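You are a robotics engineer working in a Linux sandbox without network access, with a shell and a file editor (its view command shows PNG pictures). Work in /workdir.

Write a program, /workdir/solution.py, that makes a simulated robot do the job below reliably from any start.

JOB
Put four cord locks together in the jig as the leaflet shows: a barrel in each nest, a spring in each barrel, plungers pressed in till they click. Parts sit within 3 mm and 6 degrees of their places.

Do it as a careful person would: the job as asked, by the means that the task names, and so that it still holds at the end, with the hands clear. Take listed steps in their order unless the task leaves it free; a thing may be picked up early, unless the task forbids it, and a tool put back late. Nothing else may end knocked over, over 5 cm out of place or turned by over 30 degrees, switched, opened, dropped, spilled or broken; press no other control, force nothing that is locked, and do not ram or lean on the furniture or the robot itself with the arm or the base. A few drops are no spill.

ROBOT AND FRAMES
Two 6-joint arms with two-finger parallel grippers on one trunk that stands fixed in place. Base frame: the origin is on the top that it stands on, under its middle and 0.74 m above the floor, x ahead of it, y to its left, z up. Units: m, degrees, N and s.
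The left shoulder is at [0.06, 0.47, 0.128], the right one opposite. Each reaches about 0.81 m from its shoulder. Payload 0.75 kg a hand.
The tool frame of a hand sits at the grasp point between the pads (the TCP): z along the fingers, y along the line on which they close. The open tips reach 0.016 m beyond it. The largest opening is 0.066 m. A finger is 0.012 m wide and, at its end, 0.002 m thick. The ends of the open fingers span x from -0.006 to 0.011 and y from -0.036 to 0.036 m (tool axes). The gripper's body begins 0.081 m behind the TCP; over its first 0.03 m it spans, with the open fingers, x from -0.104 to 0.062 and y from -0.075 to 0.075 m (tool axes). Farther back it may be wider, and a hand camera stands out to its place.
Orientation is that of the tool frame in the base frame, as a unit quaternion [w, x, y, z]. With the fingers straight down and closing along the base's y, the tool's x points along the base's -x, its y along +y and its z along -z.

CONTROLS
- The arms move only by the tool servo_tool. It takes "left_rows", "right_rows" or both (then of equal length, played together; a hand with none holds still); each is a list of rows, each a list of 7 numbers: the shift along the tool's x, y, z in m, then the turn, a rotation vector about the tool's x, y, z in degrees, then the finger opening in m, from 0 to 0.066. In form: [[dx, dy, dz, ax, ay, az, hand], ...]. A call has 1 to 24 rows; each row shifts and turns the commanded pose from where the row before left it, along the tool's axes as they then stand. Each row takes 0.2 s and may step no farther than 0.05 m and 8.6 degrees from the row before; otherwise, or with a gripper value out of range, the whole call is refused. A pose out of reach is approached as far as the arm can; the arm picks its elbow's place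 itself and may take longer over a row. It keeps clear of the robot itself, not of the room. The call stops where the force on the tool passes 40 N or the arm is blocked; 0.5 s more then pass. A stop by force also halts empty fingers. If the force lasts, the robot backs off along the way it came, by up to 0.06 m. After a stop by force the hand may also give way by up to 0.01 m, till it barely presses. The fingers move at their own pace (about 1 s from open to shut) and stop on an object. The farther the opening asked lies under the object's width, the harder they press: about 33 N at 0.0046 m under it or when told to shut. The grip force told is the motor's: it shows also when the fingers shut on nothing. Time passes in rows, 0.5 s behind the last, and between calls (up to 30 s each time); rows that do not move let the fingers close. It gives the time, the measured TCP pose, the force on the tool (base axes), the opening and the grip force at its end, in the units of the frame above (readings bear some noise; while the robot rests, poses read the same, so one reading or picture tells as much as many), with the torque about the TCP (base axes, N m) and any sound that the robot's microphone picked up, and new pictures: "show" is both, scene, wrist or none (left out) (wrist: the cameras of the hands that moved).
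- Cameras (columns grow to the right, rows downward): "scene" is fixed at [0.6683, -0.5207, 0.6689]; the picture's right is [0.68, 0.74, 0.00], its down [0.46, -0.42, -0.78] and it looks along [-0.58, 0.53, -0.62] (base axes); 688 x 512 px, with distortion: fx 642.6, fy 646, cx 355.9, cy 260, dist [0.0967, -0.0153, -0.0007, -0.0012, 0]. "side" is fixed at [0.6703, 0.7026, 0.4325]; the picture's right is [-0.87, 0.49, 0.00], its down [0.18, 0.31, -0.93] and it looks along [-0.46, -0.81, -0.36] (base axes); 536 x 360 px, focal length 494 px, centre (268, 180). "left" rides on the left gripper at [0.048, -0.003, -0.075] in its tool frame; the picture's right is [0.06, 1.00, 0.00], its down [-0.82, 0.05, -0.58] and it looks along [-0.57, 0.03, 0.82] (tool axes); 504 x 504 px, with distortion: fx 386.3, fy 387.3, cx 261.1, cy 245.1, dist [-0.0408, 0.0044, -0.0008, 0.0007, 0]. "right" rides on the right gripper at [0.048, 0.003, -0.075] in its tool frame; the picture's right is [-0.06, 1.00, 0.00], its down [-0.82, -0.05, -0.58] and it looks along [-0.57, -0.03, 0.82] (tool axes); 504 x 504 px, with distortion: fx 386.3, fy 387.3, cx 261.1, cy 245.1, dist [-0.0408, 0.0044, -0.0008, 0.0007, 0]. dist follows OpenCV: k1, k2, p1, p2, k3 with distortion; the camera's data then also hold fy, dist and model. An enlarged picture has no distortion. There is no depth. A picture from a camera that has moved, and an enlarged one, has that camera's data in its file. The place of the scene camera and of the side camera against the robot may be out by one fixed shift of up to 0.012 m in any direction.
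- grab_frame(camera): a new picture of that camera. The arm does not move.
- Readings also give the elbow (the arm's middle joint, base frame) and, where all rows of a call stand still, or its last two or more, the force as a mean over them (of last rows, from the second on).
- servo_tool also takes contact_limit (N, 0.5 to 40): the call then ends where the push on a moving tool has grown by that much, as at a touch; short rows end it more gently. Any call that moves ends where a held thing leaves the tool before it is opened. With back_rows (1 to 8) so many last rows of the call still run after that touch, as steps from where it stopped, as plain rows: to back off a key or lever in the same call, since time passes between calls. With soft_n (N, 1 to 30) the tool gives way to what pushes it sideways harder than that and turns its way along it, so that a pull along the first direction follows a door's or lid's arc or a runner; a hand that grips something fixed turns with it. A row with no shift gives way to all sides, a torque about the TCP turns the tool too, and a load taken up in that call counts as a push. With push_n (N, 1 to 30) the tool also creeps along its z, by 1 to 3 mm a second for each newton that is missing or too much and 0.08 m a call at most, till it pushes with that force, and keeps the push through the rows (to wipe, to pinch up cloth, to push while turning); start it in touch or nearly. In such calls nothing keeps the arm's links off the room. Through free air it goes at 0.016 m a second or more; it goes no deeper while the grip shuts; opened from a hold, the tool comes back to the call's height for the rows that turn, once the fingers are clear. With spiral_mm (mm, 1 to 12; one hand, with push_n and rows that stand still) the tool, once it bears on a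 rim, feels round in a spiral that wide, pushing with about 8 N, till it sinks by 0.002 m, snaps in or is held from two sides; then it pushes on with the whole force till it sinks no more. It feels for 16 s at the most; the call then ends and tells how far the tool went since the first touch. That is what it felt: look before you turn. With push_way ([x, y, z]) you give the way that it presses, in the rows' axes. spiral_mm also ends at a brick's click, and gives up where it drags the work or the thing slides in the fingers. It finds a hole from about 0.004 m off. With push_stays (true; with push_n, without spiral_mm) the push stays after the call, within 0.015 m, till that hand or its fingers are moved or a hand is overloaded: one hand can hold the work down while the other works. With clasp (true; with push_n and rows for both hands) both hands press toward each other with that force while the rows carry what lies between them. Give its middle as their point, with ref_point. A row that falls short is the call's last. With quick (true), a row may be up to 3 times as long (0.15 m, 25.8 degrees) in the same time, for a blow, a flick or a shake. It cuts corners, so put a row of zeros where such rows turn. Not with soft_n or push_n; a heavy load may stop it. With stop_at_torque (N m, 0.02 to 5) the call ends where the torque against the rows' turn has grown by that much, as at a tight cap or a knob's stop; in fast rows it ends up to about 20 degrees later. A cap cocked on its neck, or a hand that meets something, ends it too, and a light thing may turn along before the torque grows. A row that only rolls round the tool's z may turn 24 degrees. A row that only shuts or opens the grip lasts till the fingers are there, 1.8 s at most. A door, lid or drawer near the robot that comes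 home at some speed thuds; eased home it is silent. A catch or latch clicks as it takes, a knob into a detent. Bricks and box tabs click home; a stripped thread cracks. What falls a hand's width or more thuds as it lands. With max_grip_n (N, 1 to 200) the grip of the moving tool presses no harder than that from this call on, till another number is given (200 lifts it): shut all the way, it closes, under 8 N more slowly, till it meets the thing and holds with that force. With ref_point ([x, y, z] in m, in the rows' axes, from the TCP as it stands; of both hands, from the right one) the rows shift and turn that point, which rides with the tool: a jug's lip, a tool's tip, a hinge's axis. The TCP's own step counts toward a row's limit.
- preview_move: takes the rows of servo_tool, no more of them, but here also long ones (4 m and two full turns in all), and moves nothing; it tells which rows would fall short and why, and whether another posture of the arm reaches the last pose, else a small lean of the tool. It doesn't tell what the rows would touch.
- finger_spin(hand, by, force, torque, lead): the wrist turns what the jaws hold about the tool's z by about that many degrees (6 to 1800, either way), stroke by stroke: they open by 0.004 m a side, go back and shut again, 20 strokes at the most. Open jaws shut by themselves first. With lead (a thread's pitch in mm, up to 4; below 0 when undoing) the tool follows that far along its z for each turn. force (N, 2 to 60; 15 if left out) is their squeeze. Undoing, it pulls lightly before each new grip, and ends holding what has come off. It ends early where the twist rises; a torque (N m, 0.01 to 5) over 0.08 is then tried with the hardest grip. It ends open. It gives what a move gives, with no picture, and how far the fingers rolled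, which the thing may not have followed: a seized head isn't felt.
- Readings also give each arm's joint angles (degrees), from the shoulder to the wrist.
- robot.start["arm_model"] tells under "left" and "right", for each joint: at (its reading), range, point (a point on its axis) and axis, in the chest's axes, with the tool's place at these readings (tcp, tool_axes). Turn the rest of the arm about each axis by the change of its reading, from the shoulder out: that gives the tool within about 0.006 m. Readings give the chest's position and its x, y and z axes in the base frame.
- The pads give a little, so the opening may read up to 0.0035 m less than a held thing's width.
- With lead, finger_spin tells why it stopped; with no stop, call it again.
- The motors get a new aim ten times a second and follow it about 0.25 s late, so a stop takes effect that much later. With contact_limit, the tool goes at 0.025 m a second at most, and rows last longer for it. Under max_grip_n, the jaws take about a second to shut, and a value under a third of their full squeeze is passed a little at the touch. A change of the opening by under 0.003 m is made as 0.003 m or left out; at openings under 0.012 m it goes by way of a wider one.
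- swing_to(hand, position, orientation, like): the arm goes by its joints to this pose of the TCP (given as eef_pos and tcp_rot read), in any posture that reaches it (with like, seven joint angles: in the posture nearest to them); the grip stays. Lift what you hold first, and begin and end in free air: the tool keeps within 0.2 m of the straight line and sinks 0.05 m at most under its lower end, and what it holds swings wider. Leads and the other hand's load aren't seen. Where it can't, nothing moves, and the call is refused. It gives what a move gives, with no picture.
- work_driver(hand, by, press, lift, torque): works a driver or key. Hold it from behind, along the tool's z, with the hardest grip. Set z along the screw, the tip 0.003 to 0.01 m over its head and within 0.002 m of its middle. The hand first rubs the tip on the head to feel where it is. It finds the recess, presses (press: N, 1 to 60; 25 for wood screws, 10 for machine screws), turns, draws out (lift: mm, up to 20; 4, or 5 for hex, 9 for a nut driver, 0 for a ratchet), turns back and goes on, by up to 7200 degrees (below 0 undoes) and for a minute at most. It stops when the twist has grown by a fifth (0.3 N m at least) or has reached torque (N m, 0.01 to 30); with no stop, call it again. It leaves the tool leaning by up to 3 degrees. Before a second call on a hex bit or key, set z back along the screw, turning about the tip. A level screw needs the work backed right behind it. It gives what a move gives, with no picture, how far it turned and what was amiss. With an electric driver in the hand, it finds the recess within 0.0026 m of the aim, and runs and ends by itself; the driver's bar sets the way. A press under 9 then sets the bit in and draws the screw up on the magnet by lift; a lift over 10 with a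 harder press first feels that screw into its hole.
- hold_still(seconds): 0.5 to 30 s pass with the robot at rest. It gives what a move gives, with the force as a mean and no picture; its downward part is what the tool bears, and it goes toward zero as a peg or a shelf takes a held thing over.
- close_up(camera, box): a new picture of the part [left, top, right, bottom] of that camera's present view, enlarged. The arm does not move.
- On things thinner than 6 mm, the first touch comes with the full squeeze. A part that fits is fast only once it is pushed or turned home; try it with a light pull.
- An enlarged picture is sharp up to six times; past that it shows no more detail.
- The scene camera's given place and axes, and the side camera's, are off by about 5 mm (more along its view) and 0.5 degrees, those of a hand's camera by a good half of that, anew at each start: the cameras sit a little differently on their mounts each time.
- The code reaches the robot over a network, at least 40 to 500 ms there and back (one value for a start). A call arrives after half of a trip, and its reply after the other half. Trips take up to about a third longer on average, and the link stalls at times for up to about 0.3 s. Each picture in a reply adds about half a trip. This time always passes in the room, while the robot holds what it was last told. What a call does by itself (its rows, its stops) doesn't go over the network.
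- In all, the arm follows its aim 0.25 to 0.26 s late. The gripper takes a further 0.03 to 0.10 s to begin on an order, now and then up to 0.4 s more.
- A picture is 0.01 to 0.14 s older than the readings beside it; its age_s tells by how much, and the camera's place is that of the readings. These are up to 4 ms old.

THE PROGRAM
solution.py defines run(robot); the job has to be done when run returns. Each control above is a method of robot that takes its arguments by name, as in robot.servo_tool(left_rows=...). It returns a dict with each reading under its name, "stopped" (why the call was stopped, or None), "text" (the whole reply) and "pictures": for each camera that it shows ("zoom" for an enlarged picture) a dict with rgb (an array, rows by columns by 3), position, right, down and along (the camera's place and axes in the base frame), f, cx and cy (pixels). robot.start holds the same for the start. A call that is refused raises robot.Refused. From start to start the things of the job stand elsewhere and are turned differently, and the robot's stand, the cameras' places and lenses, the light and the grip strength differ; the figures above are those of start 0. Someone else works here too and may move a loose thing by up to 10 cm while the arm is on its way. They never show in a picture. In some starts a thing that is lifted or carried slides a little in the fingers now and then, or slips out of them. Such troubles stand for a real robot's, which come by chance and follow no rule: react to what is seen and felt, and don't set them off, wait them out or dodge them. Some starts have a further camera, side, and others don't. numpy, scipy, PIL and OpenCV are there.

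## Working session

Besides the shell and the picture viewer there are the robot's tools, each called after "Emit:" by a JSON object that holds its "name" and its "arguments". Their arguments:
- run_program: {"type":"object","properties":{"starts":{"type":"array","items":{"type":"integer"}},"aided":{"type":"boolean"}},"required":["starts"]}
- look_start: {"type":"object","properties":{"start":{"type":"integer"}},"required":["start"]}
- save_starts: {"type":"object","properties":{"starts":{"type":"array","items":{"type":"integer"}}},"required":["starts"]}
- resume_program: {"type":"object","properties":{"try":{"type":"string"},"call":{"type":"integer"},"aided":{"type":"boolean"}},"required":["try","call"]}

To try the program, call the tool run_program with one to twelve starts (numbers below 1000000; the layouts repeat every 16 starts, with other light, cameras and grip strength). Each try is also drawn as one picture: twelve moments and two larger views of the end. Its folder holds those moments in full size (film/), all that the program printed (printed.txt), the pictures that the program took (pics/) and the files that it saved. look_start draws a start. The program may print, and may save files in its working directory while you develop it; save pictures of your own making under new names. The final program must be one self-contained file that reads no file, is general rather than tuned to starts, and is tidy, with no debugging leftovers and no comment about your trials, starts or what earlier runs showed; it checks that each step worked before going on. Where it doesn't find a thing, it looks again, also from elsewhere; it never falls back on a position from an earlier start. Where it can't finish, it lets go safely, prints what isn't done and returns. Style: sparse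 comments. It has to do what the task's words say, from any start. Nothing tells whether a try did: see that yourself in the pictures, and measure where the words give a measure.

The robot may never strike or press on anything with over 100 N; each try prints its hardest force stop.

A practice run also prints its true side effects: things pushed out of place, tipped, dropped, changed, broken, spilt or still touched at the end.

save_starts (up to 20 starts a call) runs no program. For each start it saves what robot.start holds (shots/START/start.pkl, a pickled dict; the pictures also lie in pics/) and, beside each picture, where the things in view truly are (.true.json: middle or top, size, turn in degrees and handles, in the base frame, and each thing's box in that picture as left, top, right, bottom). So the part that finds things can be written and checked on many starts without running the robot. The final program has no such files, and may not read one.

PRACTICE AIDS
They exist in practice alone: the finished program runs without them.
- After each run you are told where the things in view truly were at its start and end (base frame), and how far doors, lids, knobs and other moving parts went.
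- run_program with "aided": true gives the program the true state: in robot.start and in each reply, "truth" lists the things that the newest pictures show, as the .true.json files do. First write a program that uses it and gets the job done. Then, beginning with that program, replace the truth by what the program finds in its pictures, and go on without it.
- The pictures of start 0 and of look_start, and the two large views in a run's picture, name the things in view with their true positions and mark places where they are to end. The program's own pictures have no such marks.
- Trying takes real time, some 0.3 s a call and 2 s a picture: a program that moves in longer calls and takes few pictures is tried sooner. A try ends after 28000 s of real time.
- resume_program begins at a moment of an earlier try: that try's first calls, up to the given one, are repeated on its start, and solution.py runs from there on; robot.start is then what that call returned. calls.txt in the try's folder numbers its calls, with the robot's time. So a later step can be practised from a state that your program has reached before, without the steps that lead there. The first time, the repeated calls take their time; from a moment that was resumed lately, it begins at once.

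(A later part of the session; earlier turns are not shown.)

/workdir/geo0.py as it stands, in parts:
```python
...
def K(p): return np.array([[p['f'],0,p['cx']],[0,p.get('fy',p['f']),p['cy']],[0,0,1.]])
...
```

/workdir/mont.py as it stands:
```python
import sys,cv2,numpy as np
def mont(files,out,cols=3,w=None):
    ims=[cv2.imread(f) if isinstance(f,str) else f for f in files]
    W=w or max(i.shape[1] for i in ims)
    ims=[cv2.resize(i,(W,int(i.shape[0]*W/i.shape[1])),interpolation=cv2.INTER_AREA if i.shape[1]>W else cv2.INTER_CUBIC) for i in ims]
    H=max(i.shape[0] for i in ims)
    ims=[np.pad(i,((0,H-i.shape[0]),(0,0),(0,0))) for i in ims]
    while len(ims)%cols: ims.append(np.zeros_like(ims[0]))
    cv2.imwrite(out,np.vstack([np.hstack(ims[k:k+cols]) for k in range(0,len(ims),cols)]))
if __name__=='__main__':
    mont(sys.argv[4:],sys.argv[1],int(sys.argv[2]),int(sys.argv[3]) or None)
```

```bash
cd /workdir; P=runs/003_start3/pics; python3 mont.py tmp/a.png 3 504 $P/001_right.png $P/002_right.png $P/003_right.png $P/065_right.png $P/066_zoom.png $P/003_scene.png
```

```text
(no output)
```

View /workdir/tmp/a.png

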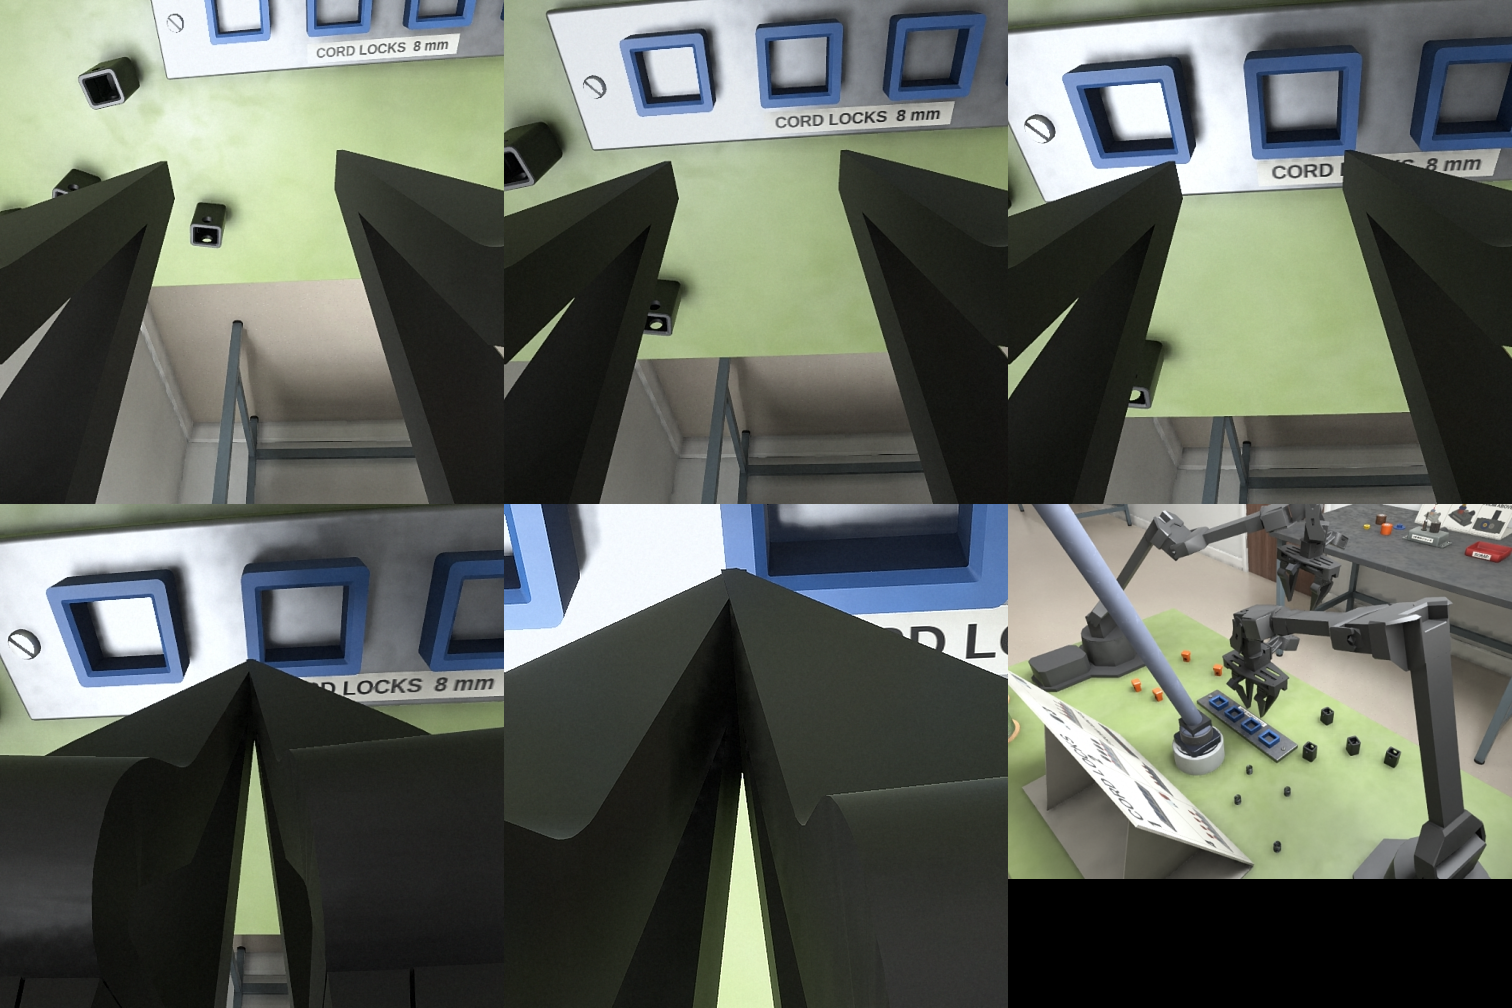

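```bash
cd /workdir
cat > devlib.py <<'EOF'
import numpy as np, pickle
from scipy.spatial.transform import Rotation as Rot
np.set_printoptions(precision=2,suppress=True,linewidth=200)
def pose(r,h):
    q=r[h+'_tcp_rot']; return np.array(r[h+'_eef_pos']),Rot.from_quat([q[1],q[2],q[3],q[0]]).as_matrix()
def down(yaw,pitch=0,roll=0): return Rot.from_euler('ZYX',[yaw,pitch,roll],degrees=True).as_matrix()@np.diag([-1.,1,-1])
def rows(p0,R0,p1,R1,op,step=0.03,n=None):
    rv=Rot.from_matrix(R0.T@R1).as_rotvec()
    n=n or int(max(1,np.ceil(np.linalg.norm(p1-p0)/step),np.ceil(np.degrees(np.linalg.norm(rv))/7)))
    out=[]
    for k in range(n):
        Rk=R0@Rot.from_rotvec(rv*k/n).as_matrix()
        out.append([float(v) for v in np.r_[Rk.T@(p1-p0)/n,np.degrees(rv)/n,op]])
    return out
class Dev:
    def __init__(s,robot):
        s.robot=robot; s.r=robot.start; s.c={h:pose(s.r,h) for h in ('left','right')}; s.log=[]; s.op={'left':0.066,'right':0.066}
    def go(s,h,p1,R1=None,op=None,tag='',n=None,still=0,**k):
        p1=np.array(p1,float); R1=s.c[h][1] if R1 is None else R1
        if op is not None: s.op[h]=op
        s.r=s.robot.servo_tool(**{h+'_rows':rows(*s.c[h],p1,R1,s.op[h],n=n)+[[0,0,0,0,0,0,s.op[h]]]*still},**k)
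        s.c[h]=(p1,R1)
        s.log.append(dict(s.r,h=h,cmd=(p1,R1),tag=tag))
        if s.r['stopped']: print(tag,p1,s.r['stopped'])
        return s.r
    def zoom(s,cam,box,tag=''):
        r=s.robot.close_up(camera=cam,box=box); s.log.append(dict(r,h=cam,tag=tag,cmd=s.c.get(cam))); return r
    def save(s): pickle.dump((s.robot.start,s.log),open('log.pkl','wb'))
EOF
cat devlib.py > solution.py; cat >> solution.py <<'EOF'
def run(robot):
    d=Dev(robot)
    things=robot.start['truth']
    things=things['things'] if isinstance(things,dict) else things
    for h,s in (('left',1),('right',-1)):
        p=d.c[h][0]
        d.go(h,[p[0],p[1],0.33]); d.go(h,[0.25,0.45*s,0.33],down(0))
    for h,s in (('right',-1),('left',1)):
        d.go(h,[0.14,0.15*s,0.25],down(0,25),show='wrist',tag='sv')
        for p,o in [((0.13,0.0,0.2),(0,20)),((0.09,0.0,0.14),(0,0)),((0.11,-0.07,0.1),(0,0)),((0.11,0.09,0.1),(0,0)),((0.11,0.02,0.1),(25,0)),((0.11,0.02,0.1),(-25,0)),
                    ((0.11,0.02,0.1),(0,0,10)),((0.11,0.02,0.1),(0,0,-10)),((0.12,0.02,0.09),(0,15,0)),((0.10,0.02,0.07),(0,-8,0)),((0.1,0.03,0.1),(-60*s,0,0)),((0.12,0.02,0.07),(0,0,0))]:
            d.go(h,p,down(*o),show='wrist',tag='jig',still=2)
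        if h=='right':
            d.zoom(h,[150,20,330,200],'jigzoom')
            for ax in range(3):
                for sg in (1,1,-1,-1):
                    dd=np.zeros(3);dd[ax]=sg*0.004
                    d.go(h,d.c[h][0]+dd,show='wrist',tag='step',still=2)
        d.go(h,[0.13,0.05*s,0.13],down(0))
        seen=set()
        for t in sorted(things,key=lambda t:abs(t['centre'][1])):
            c=np.array(t['centre'])
            if c[1]*s>0.11 and t['name'].split()[-1] in ('barrel','spring','plunger') and 0.03<c[0]<0.28:
                yaw=(t['yaw']%180)-90 if 'spring' not in t['name'] else 0
                R=down(yaw)
                d.go(h,[c[0],c[1],0.13]+R[:,0]*0.03,R,show='wrist',tag='part',still=2)
                if t['name'] not in seen:
                    seen.add(t['name'])
                    d.go(h,[c[0],c[1],0.07],R,show='wrist',tag='part',still=2)
                    d.zoom(h,[160,30,360,230],'partzoom')
                    d.go(h,[c[0],c[1],0.07]+R[:,0]*0.05,R,show='wrist',tag='part',still=2)
                    d.go(h,[c[0],c[1],0.13],R)
        d.go(h,[0.17,0.3*s,0.3],down(0));d.go(h,[0.25,0.45*s,0.33],down(0))
    d.save()
EOF
```

```text
(no output)
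```

Emit:
{"name": "run_program", "arguments": {"starts": [3,2], "aided": true}}

```text
start 3: the program ran to its end; ended at 129 s after 69 calls; force stops 3, the hardest at 51 N; side effects: none; picture: runs/004_start3/film.png
truly, at the start (base frame, m): cord lock barrel middle [0.265, -0.283, 0.016], turned 96.0 degrees; steel spring middle [0.059, -0.191, 0.008], turned 62.0 degrees; cord lock barrel middle [0.27, -0.114, 0.016], turned 80.0 degrees; steel spring middle [0.044, -0.102, 0.008], turned 115.0 degrees; cord lock barrel middle [0.235, -0.21, 0.016], turned 64.0 degrees; steel spring middle [-0.034, -0.255, 0.008], turned 66.0 degrees; cord lock barrel middle [0.159, -0.159, 0.016], turned 97.0 degrees; steel spring middle [-0.019, -0.14, 0.008], turned 70.0 degrees; cord lock plunger middle [0.21, 0.202, 0.014], turned 120.0 degrees; cord lock plunger middle [0.191, 0.314, 0.014], turned 121.0 degrees; cord lock plunger middle [0.043, 0.221, 0.014], turned 85.0 degrees; cord lock plunger middle [0.027, 0.289, 0.014], turned 79.0 degrees
truly, at the end (base frame, m): cord lock barrel middle [0.265, -0.283, 0.016], turned 96.0 degrees; steel spring middle [0.059, -0.191, 0.008], turned 62.0 degrees; cord lock barrel middle [0.27, -0.114, 0.016], turned 80.0 degrees; steel spring middle [0.044, -0.102, 0.008], turned 115.0 degrees; cord lock barrel middle [0.235, -0.21, 0.016], turned 64.0 degrees; steel spring middle [-0.034, -0.255, 0.008], turned 66.0 degrees; cord lock barrel middle [0.159, -0.159, 0.016], turned 97.0 degrees; steel spring middle [-0.019, -0.14, 0.008], turned 70.0 degrees; cord lock plunger middle [0.21, 0.202, 0.014], turned 120.0 degrees; cord lock plunger middle [0.191, 0.314, 0.014], turned 121.0 degrees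; cord lock plunger middle [0.043, 0.221, 0.014], turned 85.0 degrees; cord lock plunger middle [0.027, 0.289, 0.014], turned 79.0 degrees
sv [ 0.14 -0.15  0.25] stopped in row 8 (right hand): the arm was blocked; the commanded pose is now the measured one
jig [0.13 0.   0.2 ] stopped in row 2 (right hand): the arm was blocked (upper arm on something outside); the commanded pose is now the measured one
jig [0.09 0.   0.14] stopped in row 2 (right hand): the arm was blocked (upper arm on something outside); the commanded pose is now the measured one
jig [ 0.11 -0.07  0.1 ] stopped in row 3 (right hand): the arm was blocked; the commanded pose is now the measured one
jig [0.11 0.09 0.1 ] stopped in row 3 (right hand): the arm was blocked; the commanded pose is now the measured one
jig [0.1  0.02 0.07] stopped in row 5 (right hand): the arm was blocked (upper arm on something outside); the commanded pose is now the measured one
part [ 0.13 -0.16  0.13] stopped in row 5 (right hand): the arm was blocked (forearm on something outside); the commanded pose is now the measured one
part [ 0.03 -0.19  0.13] stopped in row 3 (right hand): the arm was blocked (forearm on something outside); the commanded pose is now the measured one
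part [ 0.24 -0.29  0.13] stopped in row 3 (right hand): the force on the tool passed its limit at 40 N (the readings are from after the stop); the commanded pose is now the measured one
jig [0.11 0.09 0.1 ] stopped in row 5 (left hand): the force on the tool passed its limit at 51 N (the readings are from after the stop); the commanded pose is now the measured one
jig [0.12 0.02 0.07] stopped in row 11 (left hand): the force on the tool passed its limit at 40 N (the readings are from after the stop); the commanded pose is now the measured one

start 2: the program ran to its end; ended at 123 s after 70 calls; force stops 0; side effects: none; picture: runs/004_start2/film.png
truly, at the start (base frame, m): cord lock barrel middle [-0.006, 0.318, 0.016], turned -109.0 degrees; steel spring middle [0.101, 0.315, 0.008], turned -78.0 degrees; cord lock barrel middle [-0.028, 0.149, 0.016], turned -60.0 degrees; steel spring middle [0.053, 0.137, 0.008], turned -58.0 degrees; cord lock barrel middle [0.043, 0.29, 0.016], turned -78.0 degrees; steel spring middle [0.195, 0.199, 0.008], turned -68.0 degrees; cord lock barrel middle [0.057, 0.23, 0.016], turned -106.0 degrees; steel spring middle [0.207, 0.294, 0.008], turned -87.0 degrees; cord lock plunger middle [-0.043, -0.066, 0.014], turned -126.0 degrees; cord lock plunger middle [0.05, -0.129, 0.014], turned -91.0 degrees; cord lock plunger middle [0.237, -0.164, 0.014], turned -71.0 degrees; cord lock plunger middle [0.163, -0.184, 0.014], turned -82.0 degrees; shock cord reel middle [0.5, -0.43, 0.043], turned 30.0 degrees; shock cord reel middle [0.52, -0.31, 0.043], turned 154.0 degrees; leaflet middle [0.389, 0.012, 0.133], turned -86.0 degrees
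truly, at the end (base frame, m): cord lock barrel middle [-0.006, 0.318, 0.016], turned -109.0 degrees; steel spring middle [0.101, 0.315, 0.008], turned -78.0 degrees; cord lock barrel middle [-0.028, 0.149, 0.016], turned -60.0 degrees; steel spring middle [0.053, 0.137, 0.008], turned -58.0 degrees; cord lock barrel middle [0.043, 0.29, 0.016], turned -78.0 degrees; steel spring middle [0.195, 0.199, 0.008], turned -68.0 degrees; cord lock barrel middle [0.057, 0.23, 0.016], turned -106.0 degrees; steel spring middle [0.207, 0.294, 0.008], turned -87.0 degrees; cord lock plunger middle [-0.043, -0.066, 0.014], turned -126.0 degrees; cord lock plunger middle [0.05, -0.129, 0.014], turned -91.0 degrees; cord lock plunger middle [0.237, -0.164, 0.014], turned -71.0 degrees; cord lock plunger middle [0.163, -0.184, 0.014], turned -82.0 degrees; shock cord reel middle [0.5, -0.43, 0.043], turned 30.0 degrees; shock cord reel middle [0.52, -0.31, 0.043], turned 154.0 degrees
part [0.07 0.32 0.13] stopped in row 5 (left hand): the arm was blocked; the commanded pose is now the measured one
```

View /workdir/runs/004_start3/film.png

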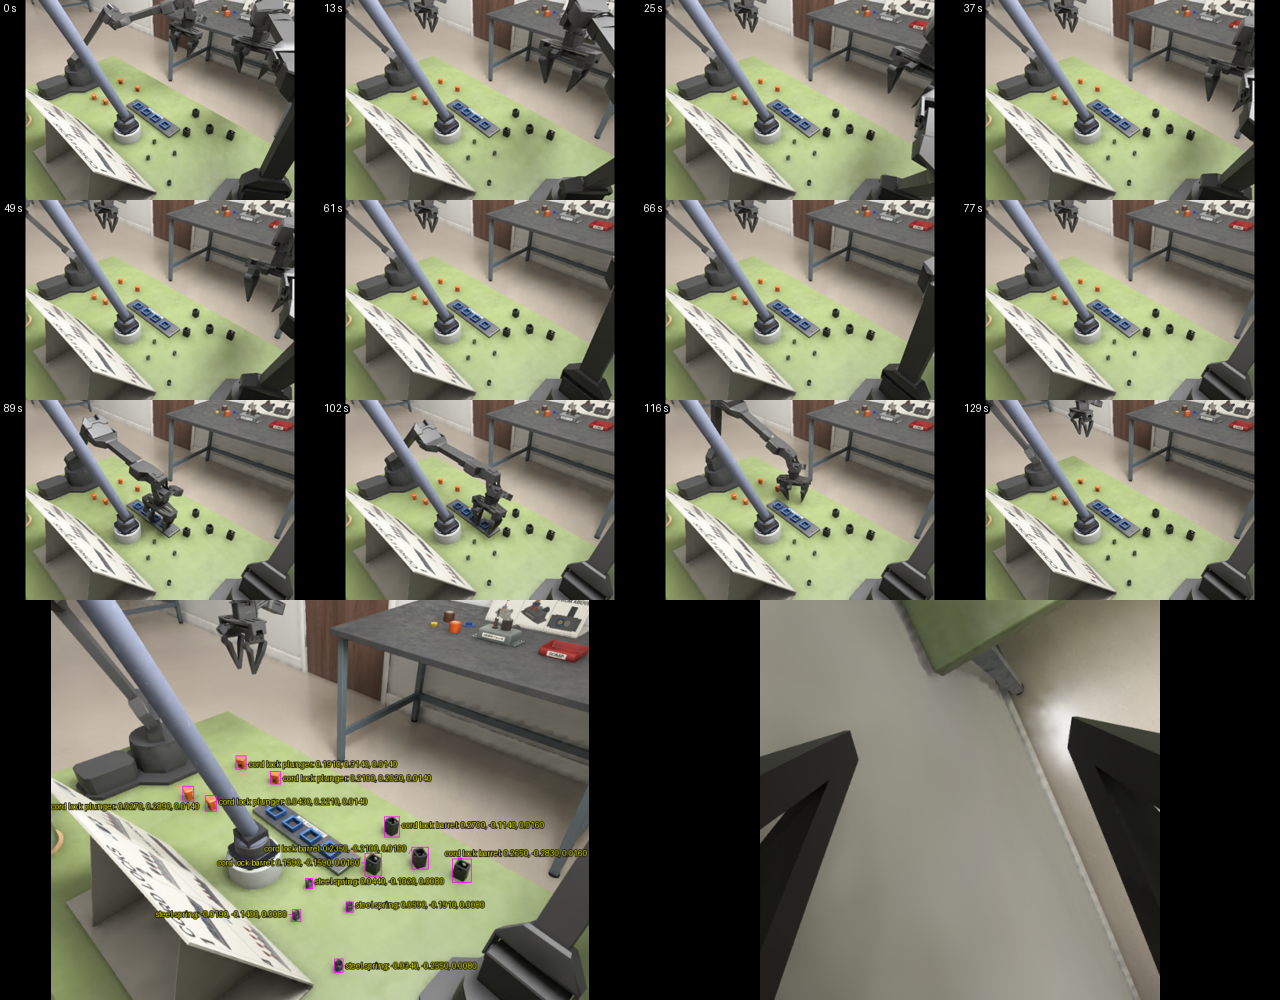

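```bash
cd /workdir; python3 -c "
from devlib import *
for run,n in (('004_start3',12),):
    st,log=pickle.load(open(f'runs/{run}/log.pkl','rb'))
    for i,r in enumerate(log[:n]):
        h=r['h']
        if h+'_eef_pos' in r: print(i,r['tag'],h,r['cmd'][0],r[h+'_eef_pos'],r[h+'_joint angles'],r[h+'_elbow'],r[h+'_ft_force'],(r['stopped'] or '')[:60])
st,log=pickle.load(open(f'runs/004_start2/log.pkl','rb'))
for i,r in enumerate(log):
    h=r['h']
    if h+'_eef_pos' in r and (r['stopped'] or (i+1<len(log) and log[i+1]['stopped'])): print(i,r['tag'],h,r['cmd'][0],r[h+'_eef_pos'],r[h+'_joint angles'],r[h+'_elbow'],r[h+'_ft_force'],(r['stopped'] or '')[:60])
"
```

```text
0  left [0.35 0.04 0.33] [0.3509, 0.044, 0.2433] [55.6, 45.1, 0.0, 16.0, 0.2, 119.3, 55.6] [0.2039, 0.2598, 0.2981] [-8.2, 11.9, -4.7] 
1  left [0.25 0.45 0.33] [0.2527, 0.4496, 0.2385] [5.2, -31.3, 0.0, 116.9, 0.8, 94.5, 5.0] [-0.0438, 0.4798, 0.4149] [11.4, -1.6, 6.0] 
2  right [ 0.33 -0.26  0.33] [0.3245, -0.2632, 0.3299] [37.9, -1.1, 0.0, 71.5, 0.1, 109.8, 38.2] [0.102, -0.4369, 0.4289] [-9.5, -8.6, -12.3] 
3  right [ 0.25 -0.45  0.33] [0.2539, -0.4496, 0.3295] [5.7, -27.4, 0.0, 96.5, 0.4, 111.0, 5.7] [-0.0251, -0.4779, 0.422] [8.9, 1.8, 7.9] 
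4 sv right [ 0.14 -0.15  0.25] [0.1875, -0.2902, 0.2885] [46.4, -20.0, 0.0, 99.8, 9.7, 109.0, 49.3] [0.0281, -0.504, 0.43] [-0.4, 1.5, 2.4] stopped in row 8 (right hand): the arm was blocked; the comm
5 jig right [0.13 0.   0.2 ] [0.1879, -0.29, 0.2885] [46.5, -19.9, 0.0, 99.8, 9.5, 108.8, 49.8] [0.0281, -0.504, 0.43] [-1.6, -2.1, -2.9] stopped in row 2 (right hand): the arm was blocked (upper ar
6 jig right [0.09 0.   0.14] [0.1882, -0.2902, 0.2886] [46.5, -19.9, 0.0, 99.7, 9.4, 108.8, 50.1] [0.0281, -0.504, 0.43] [-1.5, 0.1, -2.9] stopped in row 2 (right hand): the arm was blocked (upper ar
7 jig right [ 0.11 -0.07  0.1 ] [0.1905, -0.3017, 0.2755] [44.3, -20.6, 0.0, 102.9, 8.9, 108.1, 46.6] [0.024, -0.5048, 0.43] [-6.4, -7.0, -10.6] stopped in row 3 (right hand): the arm was blocked; the comm
8 jig right [0.11 0.09 0.1 ] [0.1909, -0.2939, 0.2818] [45.7, -20.0, 0.0, 101.0, 8.9, 108.2, 48.9] [0.0279, -0.503, 0.4298] [1.4, 2.3, 5.9] stopped in row 3 (right hand): the arm was blocked; the comm
9 jig right [0.11 0.02 0.1 ] [0.1921, -0.3605, 0.2826] [32.3, -27.5, 0.0, 106.8, 6.8, 111.9, 10.3] [-0.0119, -0.516, 0.422] [7.3, 6.5, 5.4] 
10 jig right [0.11 0.02 0.1 ] [0.1914, -0.3623, 0.2823] [32.0, -27.7, 0.0, 107.1, 6.7, 111.9, 59.3] [-0.014, -0.516, 0.4211] [4.8, 4.2, 2.9] 
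11 jig right [0.11 0.02 0.1 ] [0.1914, -0.3636, 0.2831] [23.0, -30.9, 0.0, 109.5, 14.4, 109.3, 29.0] [-0.0349, -0.5101, 0.4159] [6.2, 4.5, 6.5] 
66 part left [0.18 0.29 0.13] [0.1765, 0.2974, 0.1288] [56.2, -25.6, 0.0, 134.2, -0.2, 71.4, 56.4] [0.0179, 0.533, 0.4239] [-7.0, 6.3, -0.5] 
67 part left [0.07 0.32 0.13] [0.1209, 0.3064, 0.1264] [69.8, -32.1, 0.0, 139.1, -0.2, 73.9, 71.1] [0.0219, 0.5721, 0.414] [-2.1, 2.5, -3.5] stopped in row 5 (left hand): the arm was blocked; the comma
```

```bash
cd /workdir; python3 mont.py tmp/a.png 2 804 shots/1/pics/000_side.png shots/1/pics/000_scene.png shots/12/pics/000_side.png shots/12/pics/000_scene.png
```

```text
(no output)
```

View /workdir/tmp/a.png

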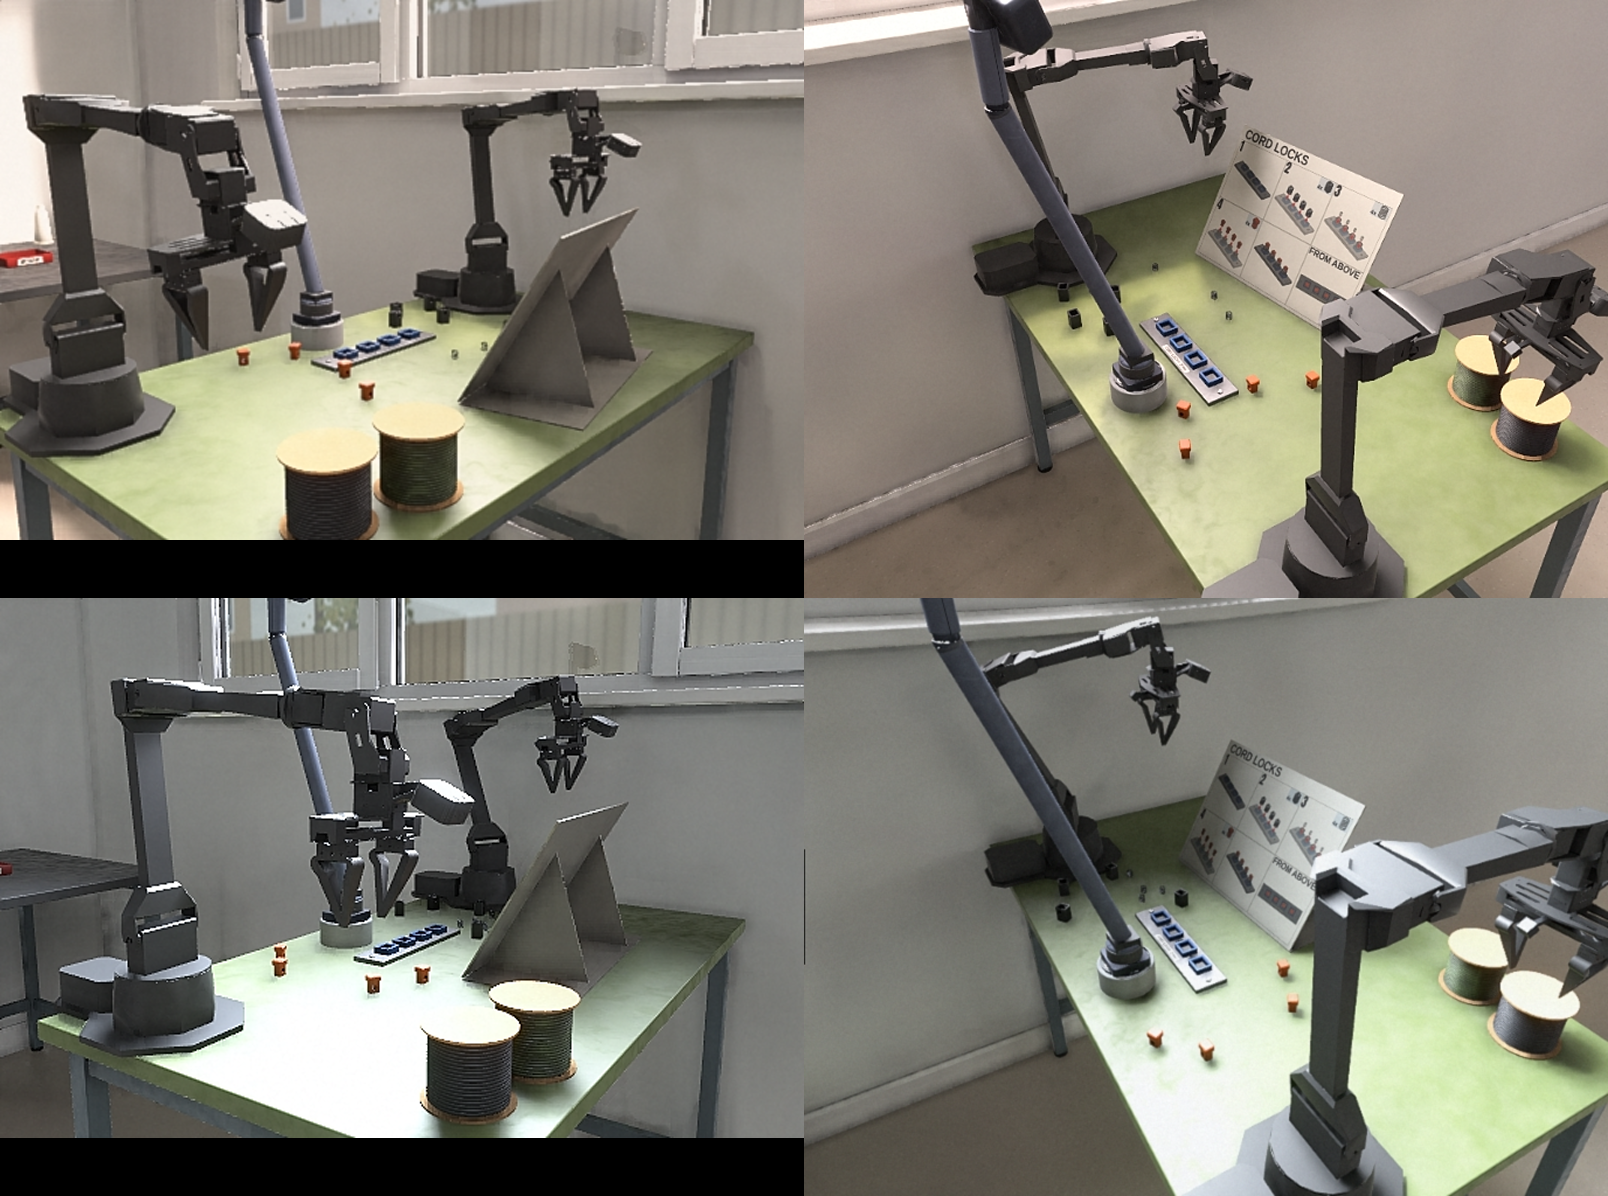

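```bash
cd /workdir; cat > tri2.py <<'EOF'
from geo0 import *
def ray(p,uv):
    n=cv2.undistortPoints(np.array([[uv]],float),K(p),np.array(p.get('dist',np.zeros(5)),float))[0,0]
    d=R(p)@np.r_[n,1]; return p['position'],d/np.linalg.norm(d)
def P(s,c='scene'): return pickle.load(open(f'shots/{s}/start.pkl','rb'))['pictures'][c]
def onz(p,uv,z=0):
    o,d=ray(p,uv); return o+d*(z-o[2])/d[2]
for s,uv in ((3,(226,144)),(6,(228,69)),(7,(170,81)),(10,(113,181)),(13,(177,122)),(14,(86,184)),(0,(688,205))): print('A corner',s,onz(P(s),uv))
for s,uv in ((4,(124,243)),(4,(377,151)),(5,(421,103)),(8,(450,109)),(8,(226,172)),(9,(410,95))): print('B corner',s,onz(P(s),uv))
print('B side',onz(P(12,'side'),(38/1.5,(1020-598)/1.5)),onz(P(12,'side'),(745/1.5,(918-598)/1.5)))
# sill lower front edge
k=804/688
def line(obs):
    A=[];b=[]
    for p,uv in obs:
        o,d=ray(p,uv); A.append([d[2],-d[1]]); b.append(d[2]*o[1]-d[1]*o[2])
    return np.linalg.lstsq(np.array(A),np.array(b),rcond=None)[0]
print('sill',line([(P(1),(2/k,57/k)),(P(1),(140/k,31/k)),(P(1,'side'),(780/1.5,112/1.5)),(P(1,'side'),(400/1.5,108/1.5))]))
print('sill',line([(P(12),(2/k,(648-598)/k)),(P(12),(300/k,(615-598)/k)),(P(12,'side'),(780/1.5,(706-598)/1.5)),(P(12,'side'),(420/1.5,(708-598)/1.5))]))
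import glob
for s in range(16):
    for c in ('scene','side','left','right'):
        t=json.load(open(f'shots/{s}/pics/000_{c}.true.json'))['things']
        x=[(q['name'],q['centre'][:2],q['yaw']) for q in t if q['name'] in('leaflet','shock cord reel')]
        if x and s in (0,3,6,7,10,11,13,14,15): print(s,x);break
EOF
python3 tri2.py
```

```text
A corner 3 [ 0.351  0.595 -0.   ]
A corner 6 [0.349 0.613 0.   ]
A corner 7 [0.301 0.582 0.   ]
A corner 10 [0.336 0.606 0.   ]
A corner 13 [0.345 0.594 0.   ]
A corner 14 [0.334 0.6   0.   ]
A corner 0 [0.341 0.6   0.   ]
B corner 4 [-0.099  0.645  0.   ]
B corner 4 [0.603 0.641 0.   ]
B corner 5 [0.592 0.626 0.   ]
B corner 8 [0.63  0.638 0.   ]
B corner 8 [-0.076  0.644  0.   ]
B corner 9 [ 0.53  -0.549  0.   ]
B side [-0.108 -0.554  0.   ] [0.6  0.65 0.  ]
sill [0.729 0.44 ]
sill [0.634 0.461]
```

```bash
cd /workdir
python3 -c "
from devlib import *
from mont import mont
import cv2
st,log=pickle.load(open(f'runs/004_start3/log.pkl','rb'))
print([l for l in log[0]['text'].split('\n') if not l.startswith(('left_','right_','chest'))])
st,log=pickle.load(open(f'runs/004_start2/log.pkl','rb'))
ims=[]
for i,r in enumerate(log):
    for c,p in r.get('pictures',{}).items():
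        if r['tag'] in('part','partzoom','jigzoom','sv'):
            im=p['rgb'][...,::-1].copy(); cv2.putText(im,str(i),(5,25),0,0.8,(0,255,255),2); ims.append(im)
print(len(ims))
mont(ims,'tmp/a.png',5,400)
"
```

```text
['time_s: 1.0', 'left hand out of reach, approached as far as the arm can: row 1 (row 1: the arm is stretched; short by 0.005 m and 0.0 degrees)', "left joints allow a turn about the tool's z of: [230.0, -120.0]"]
21
```

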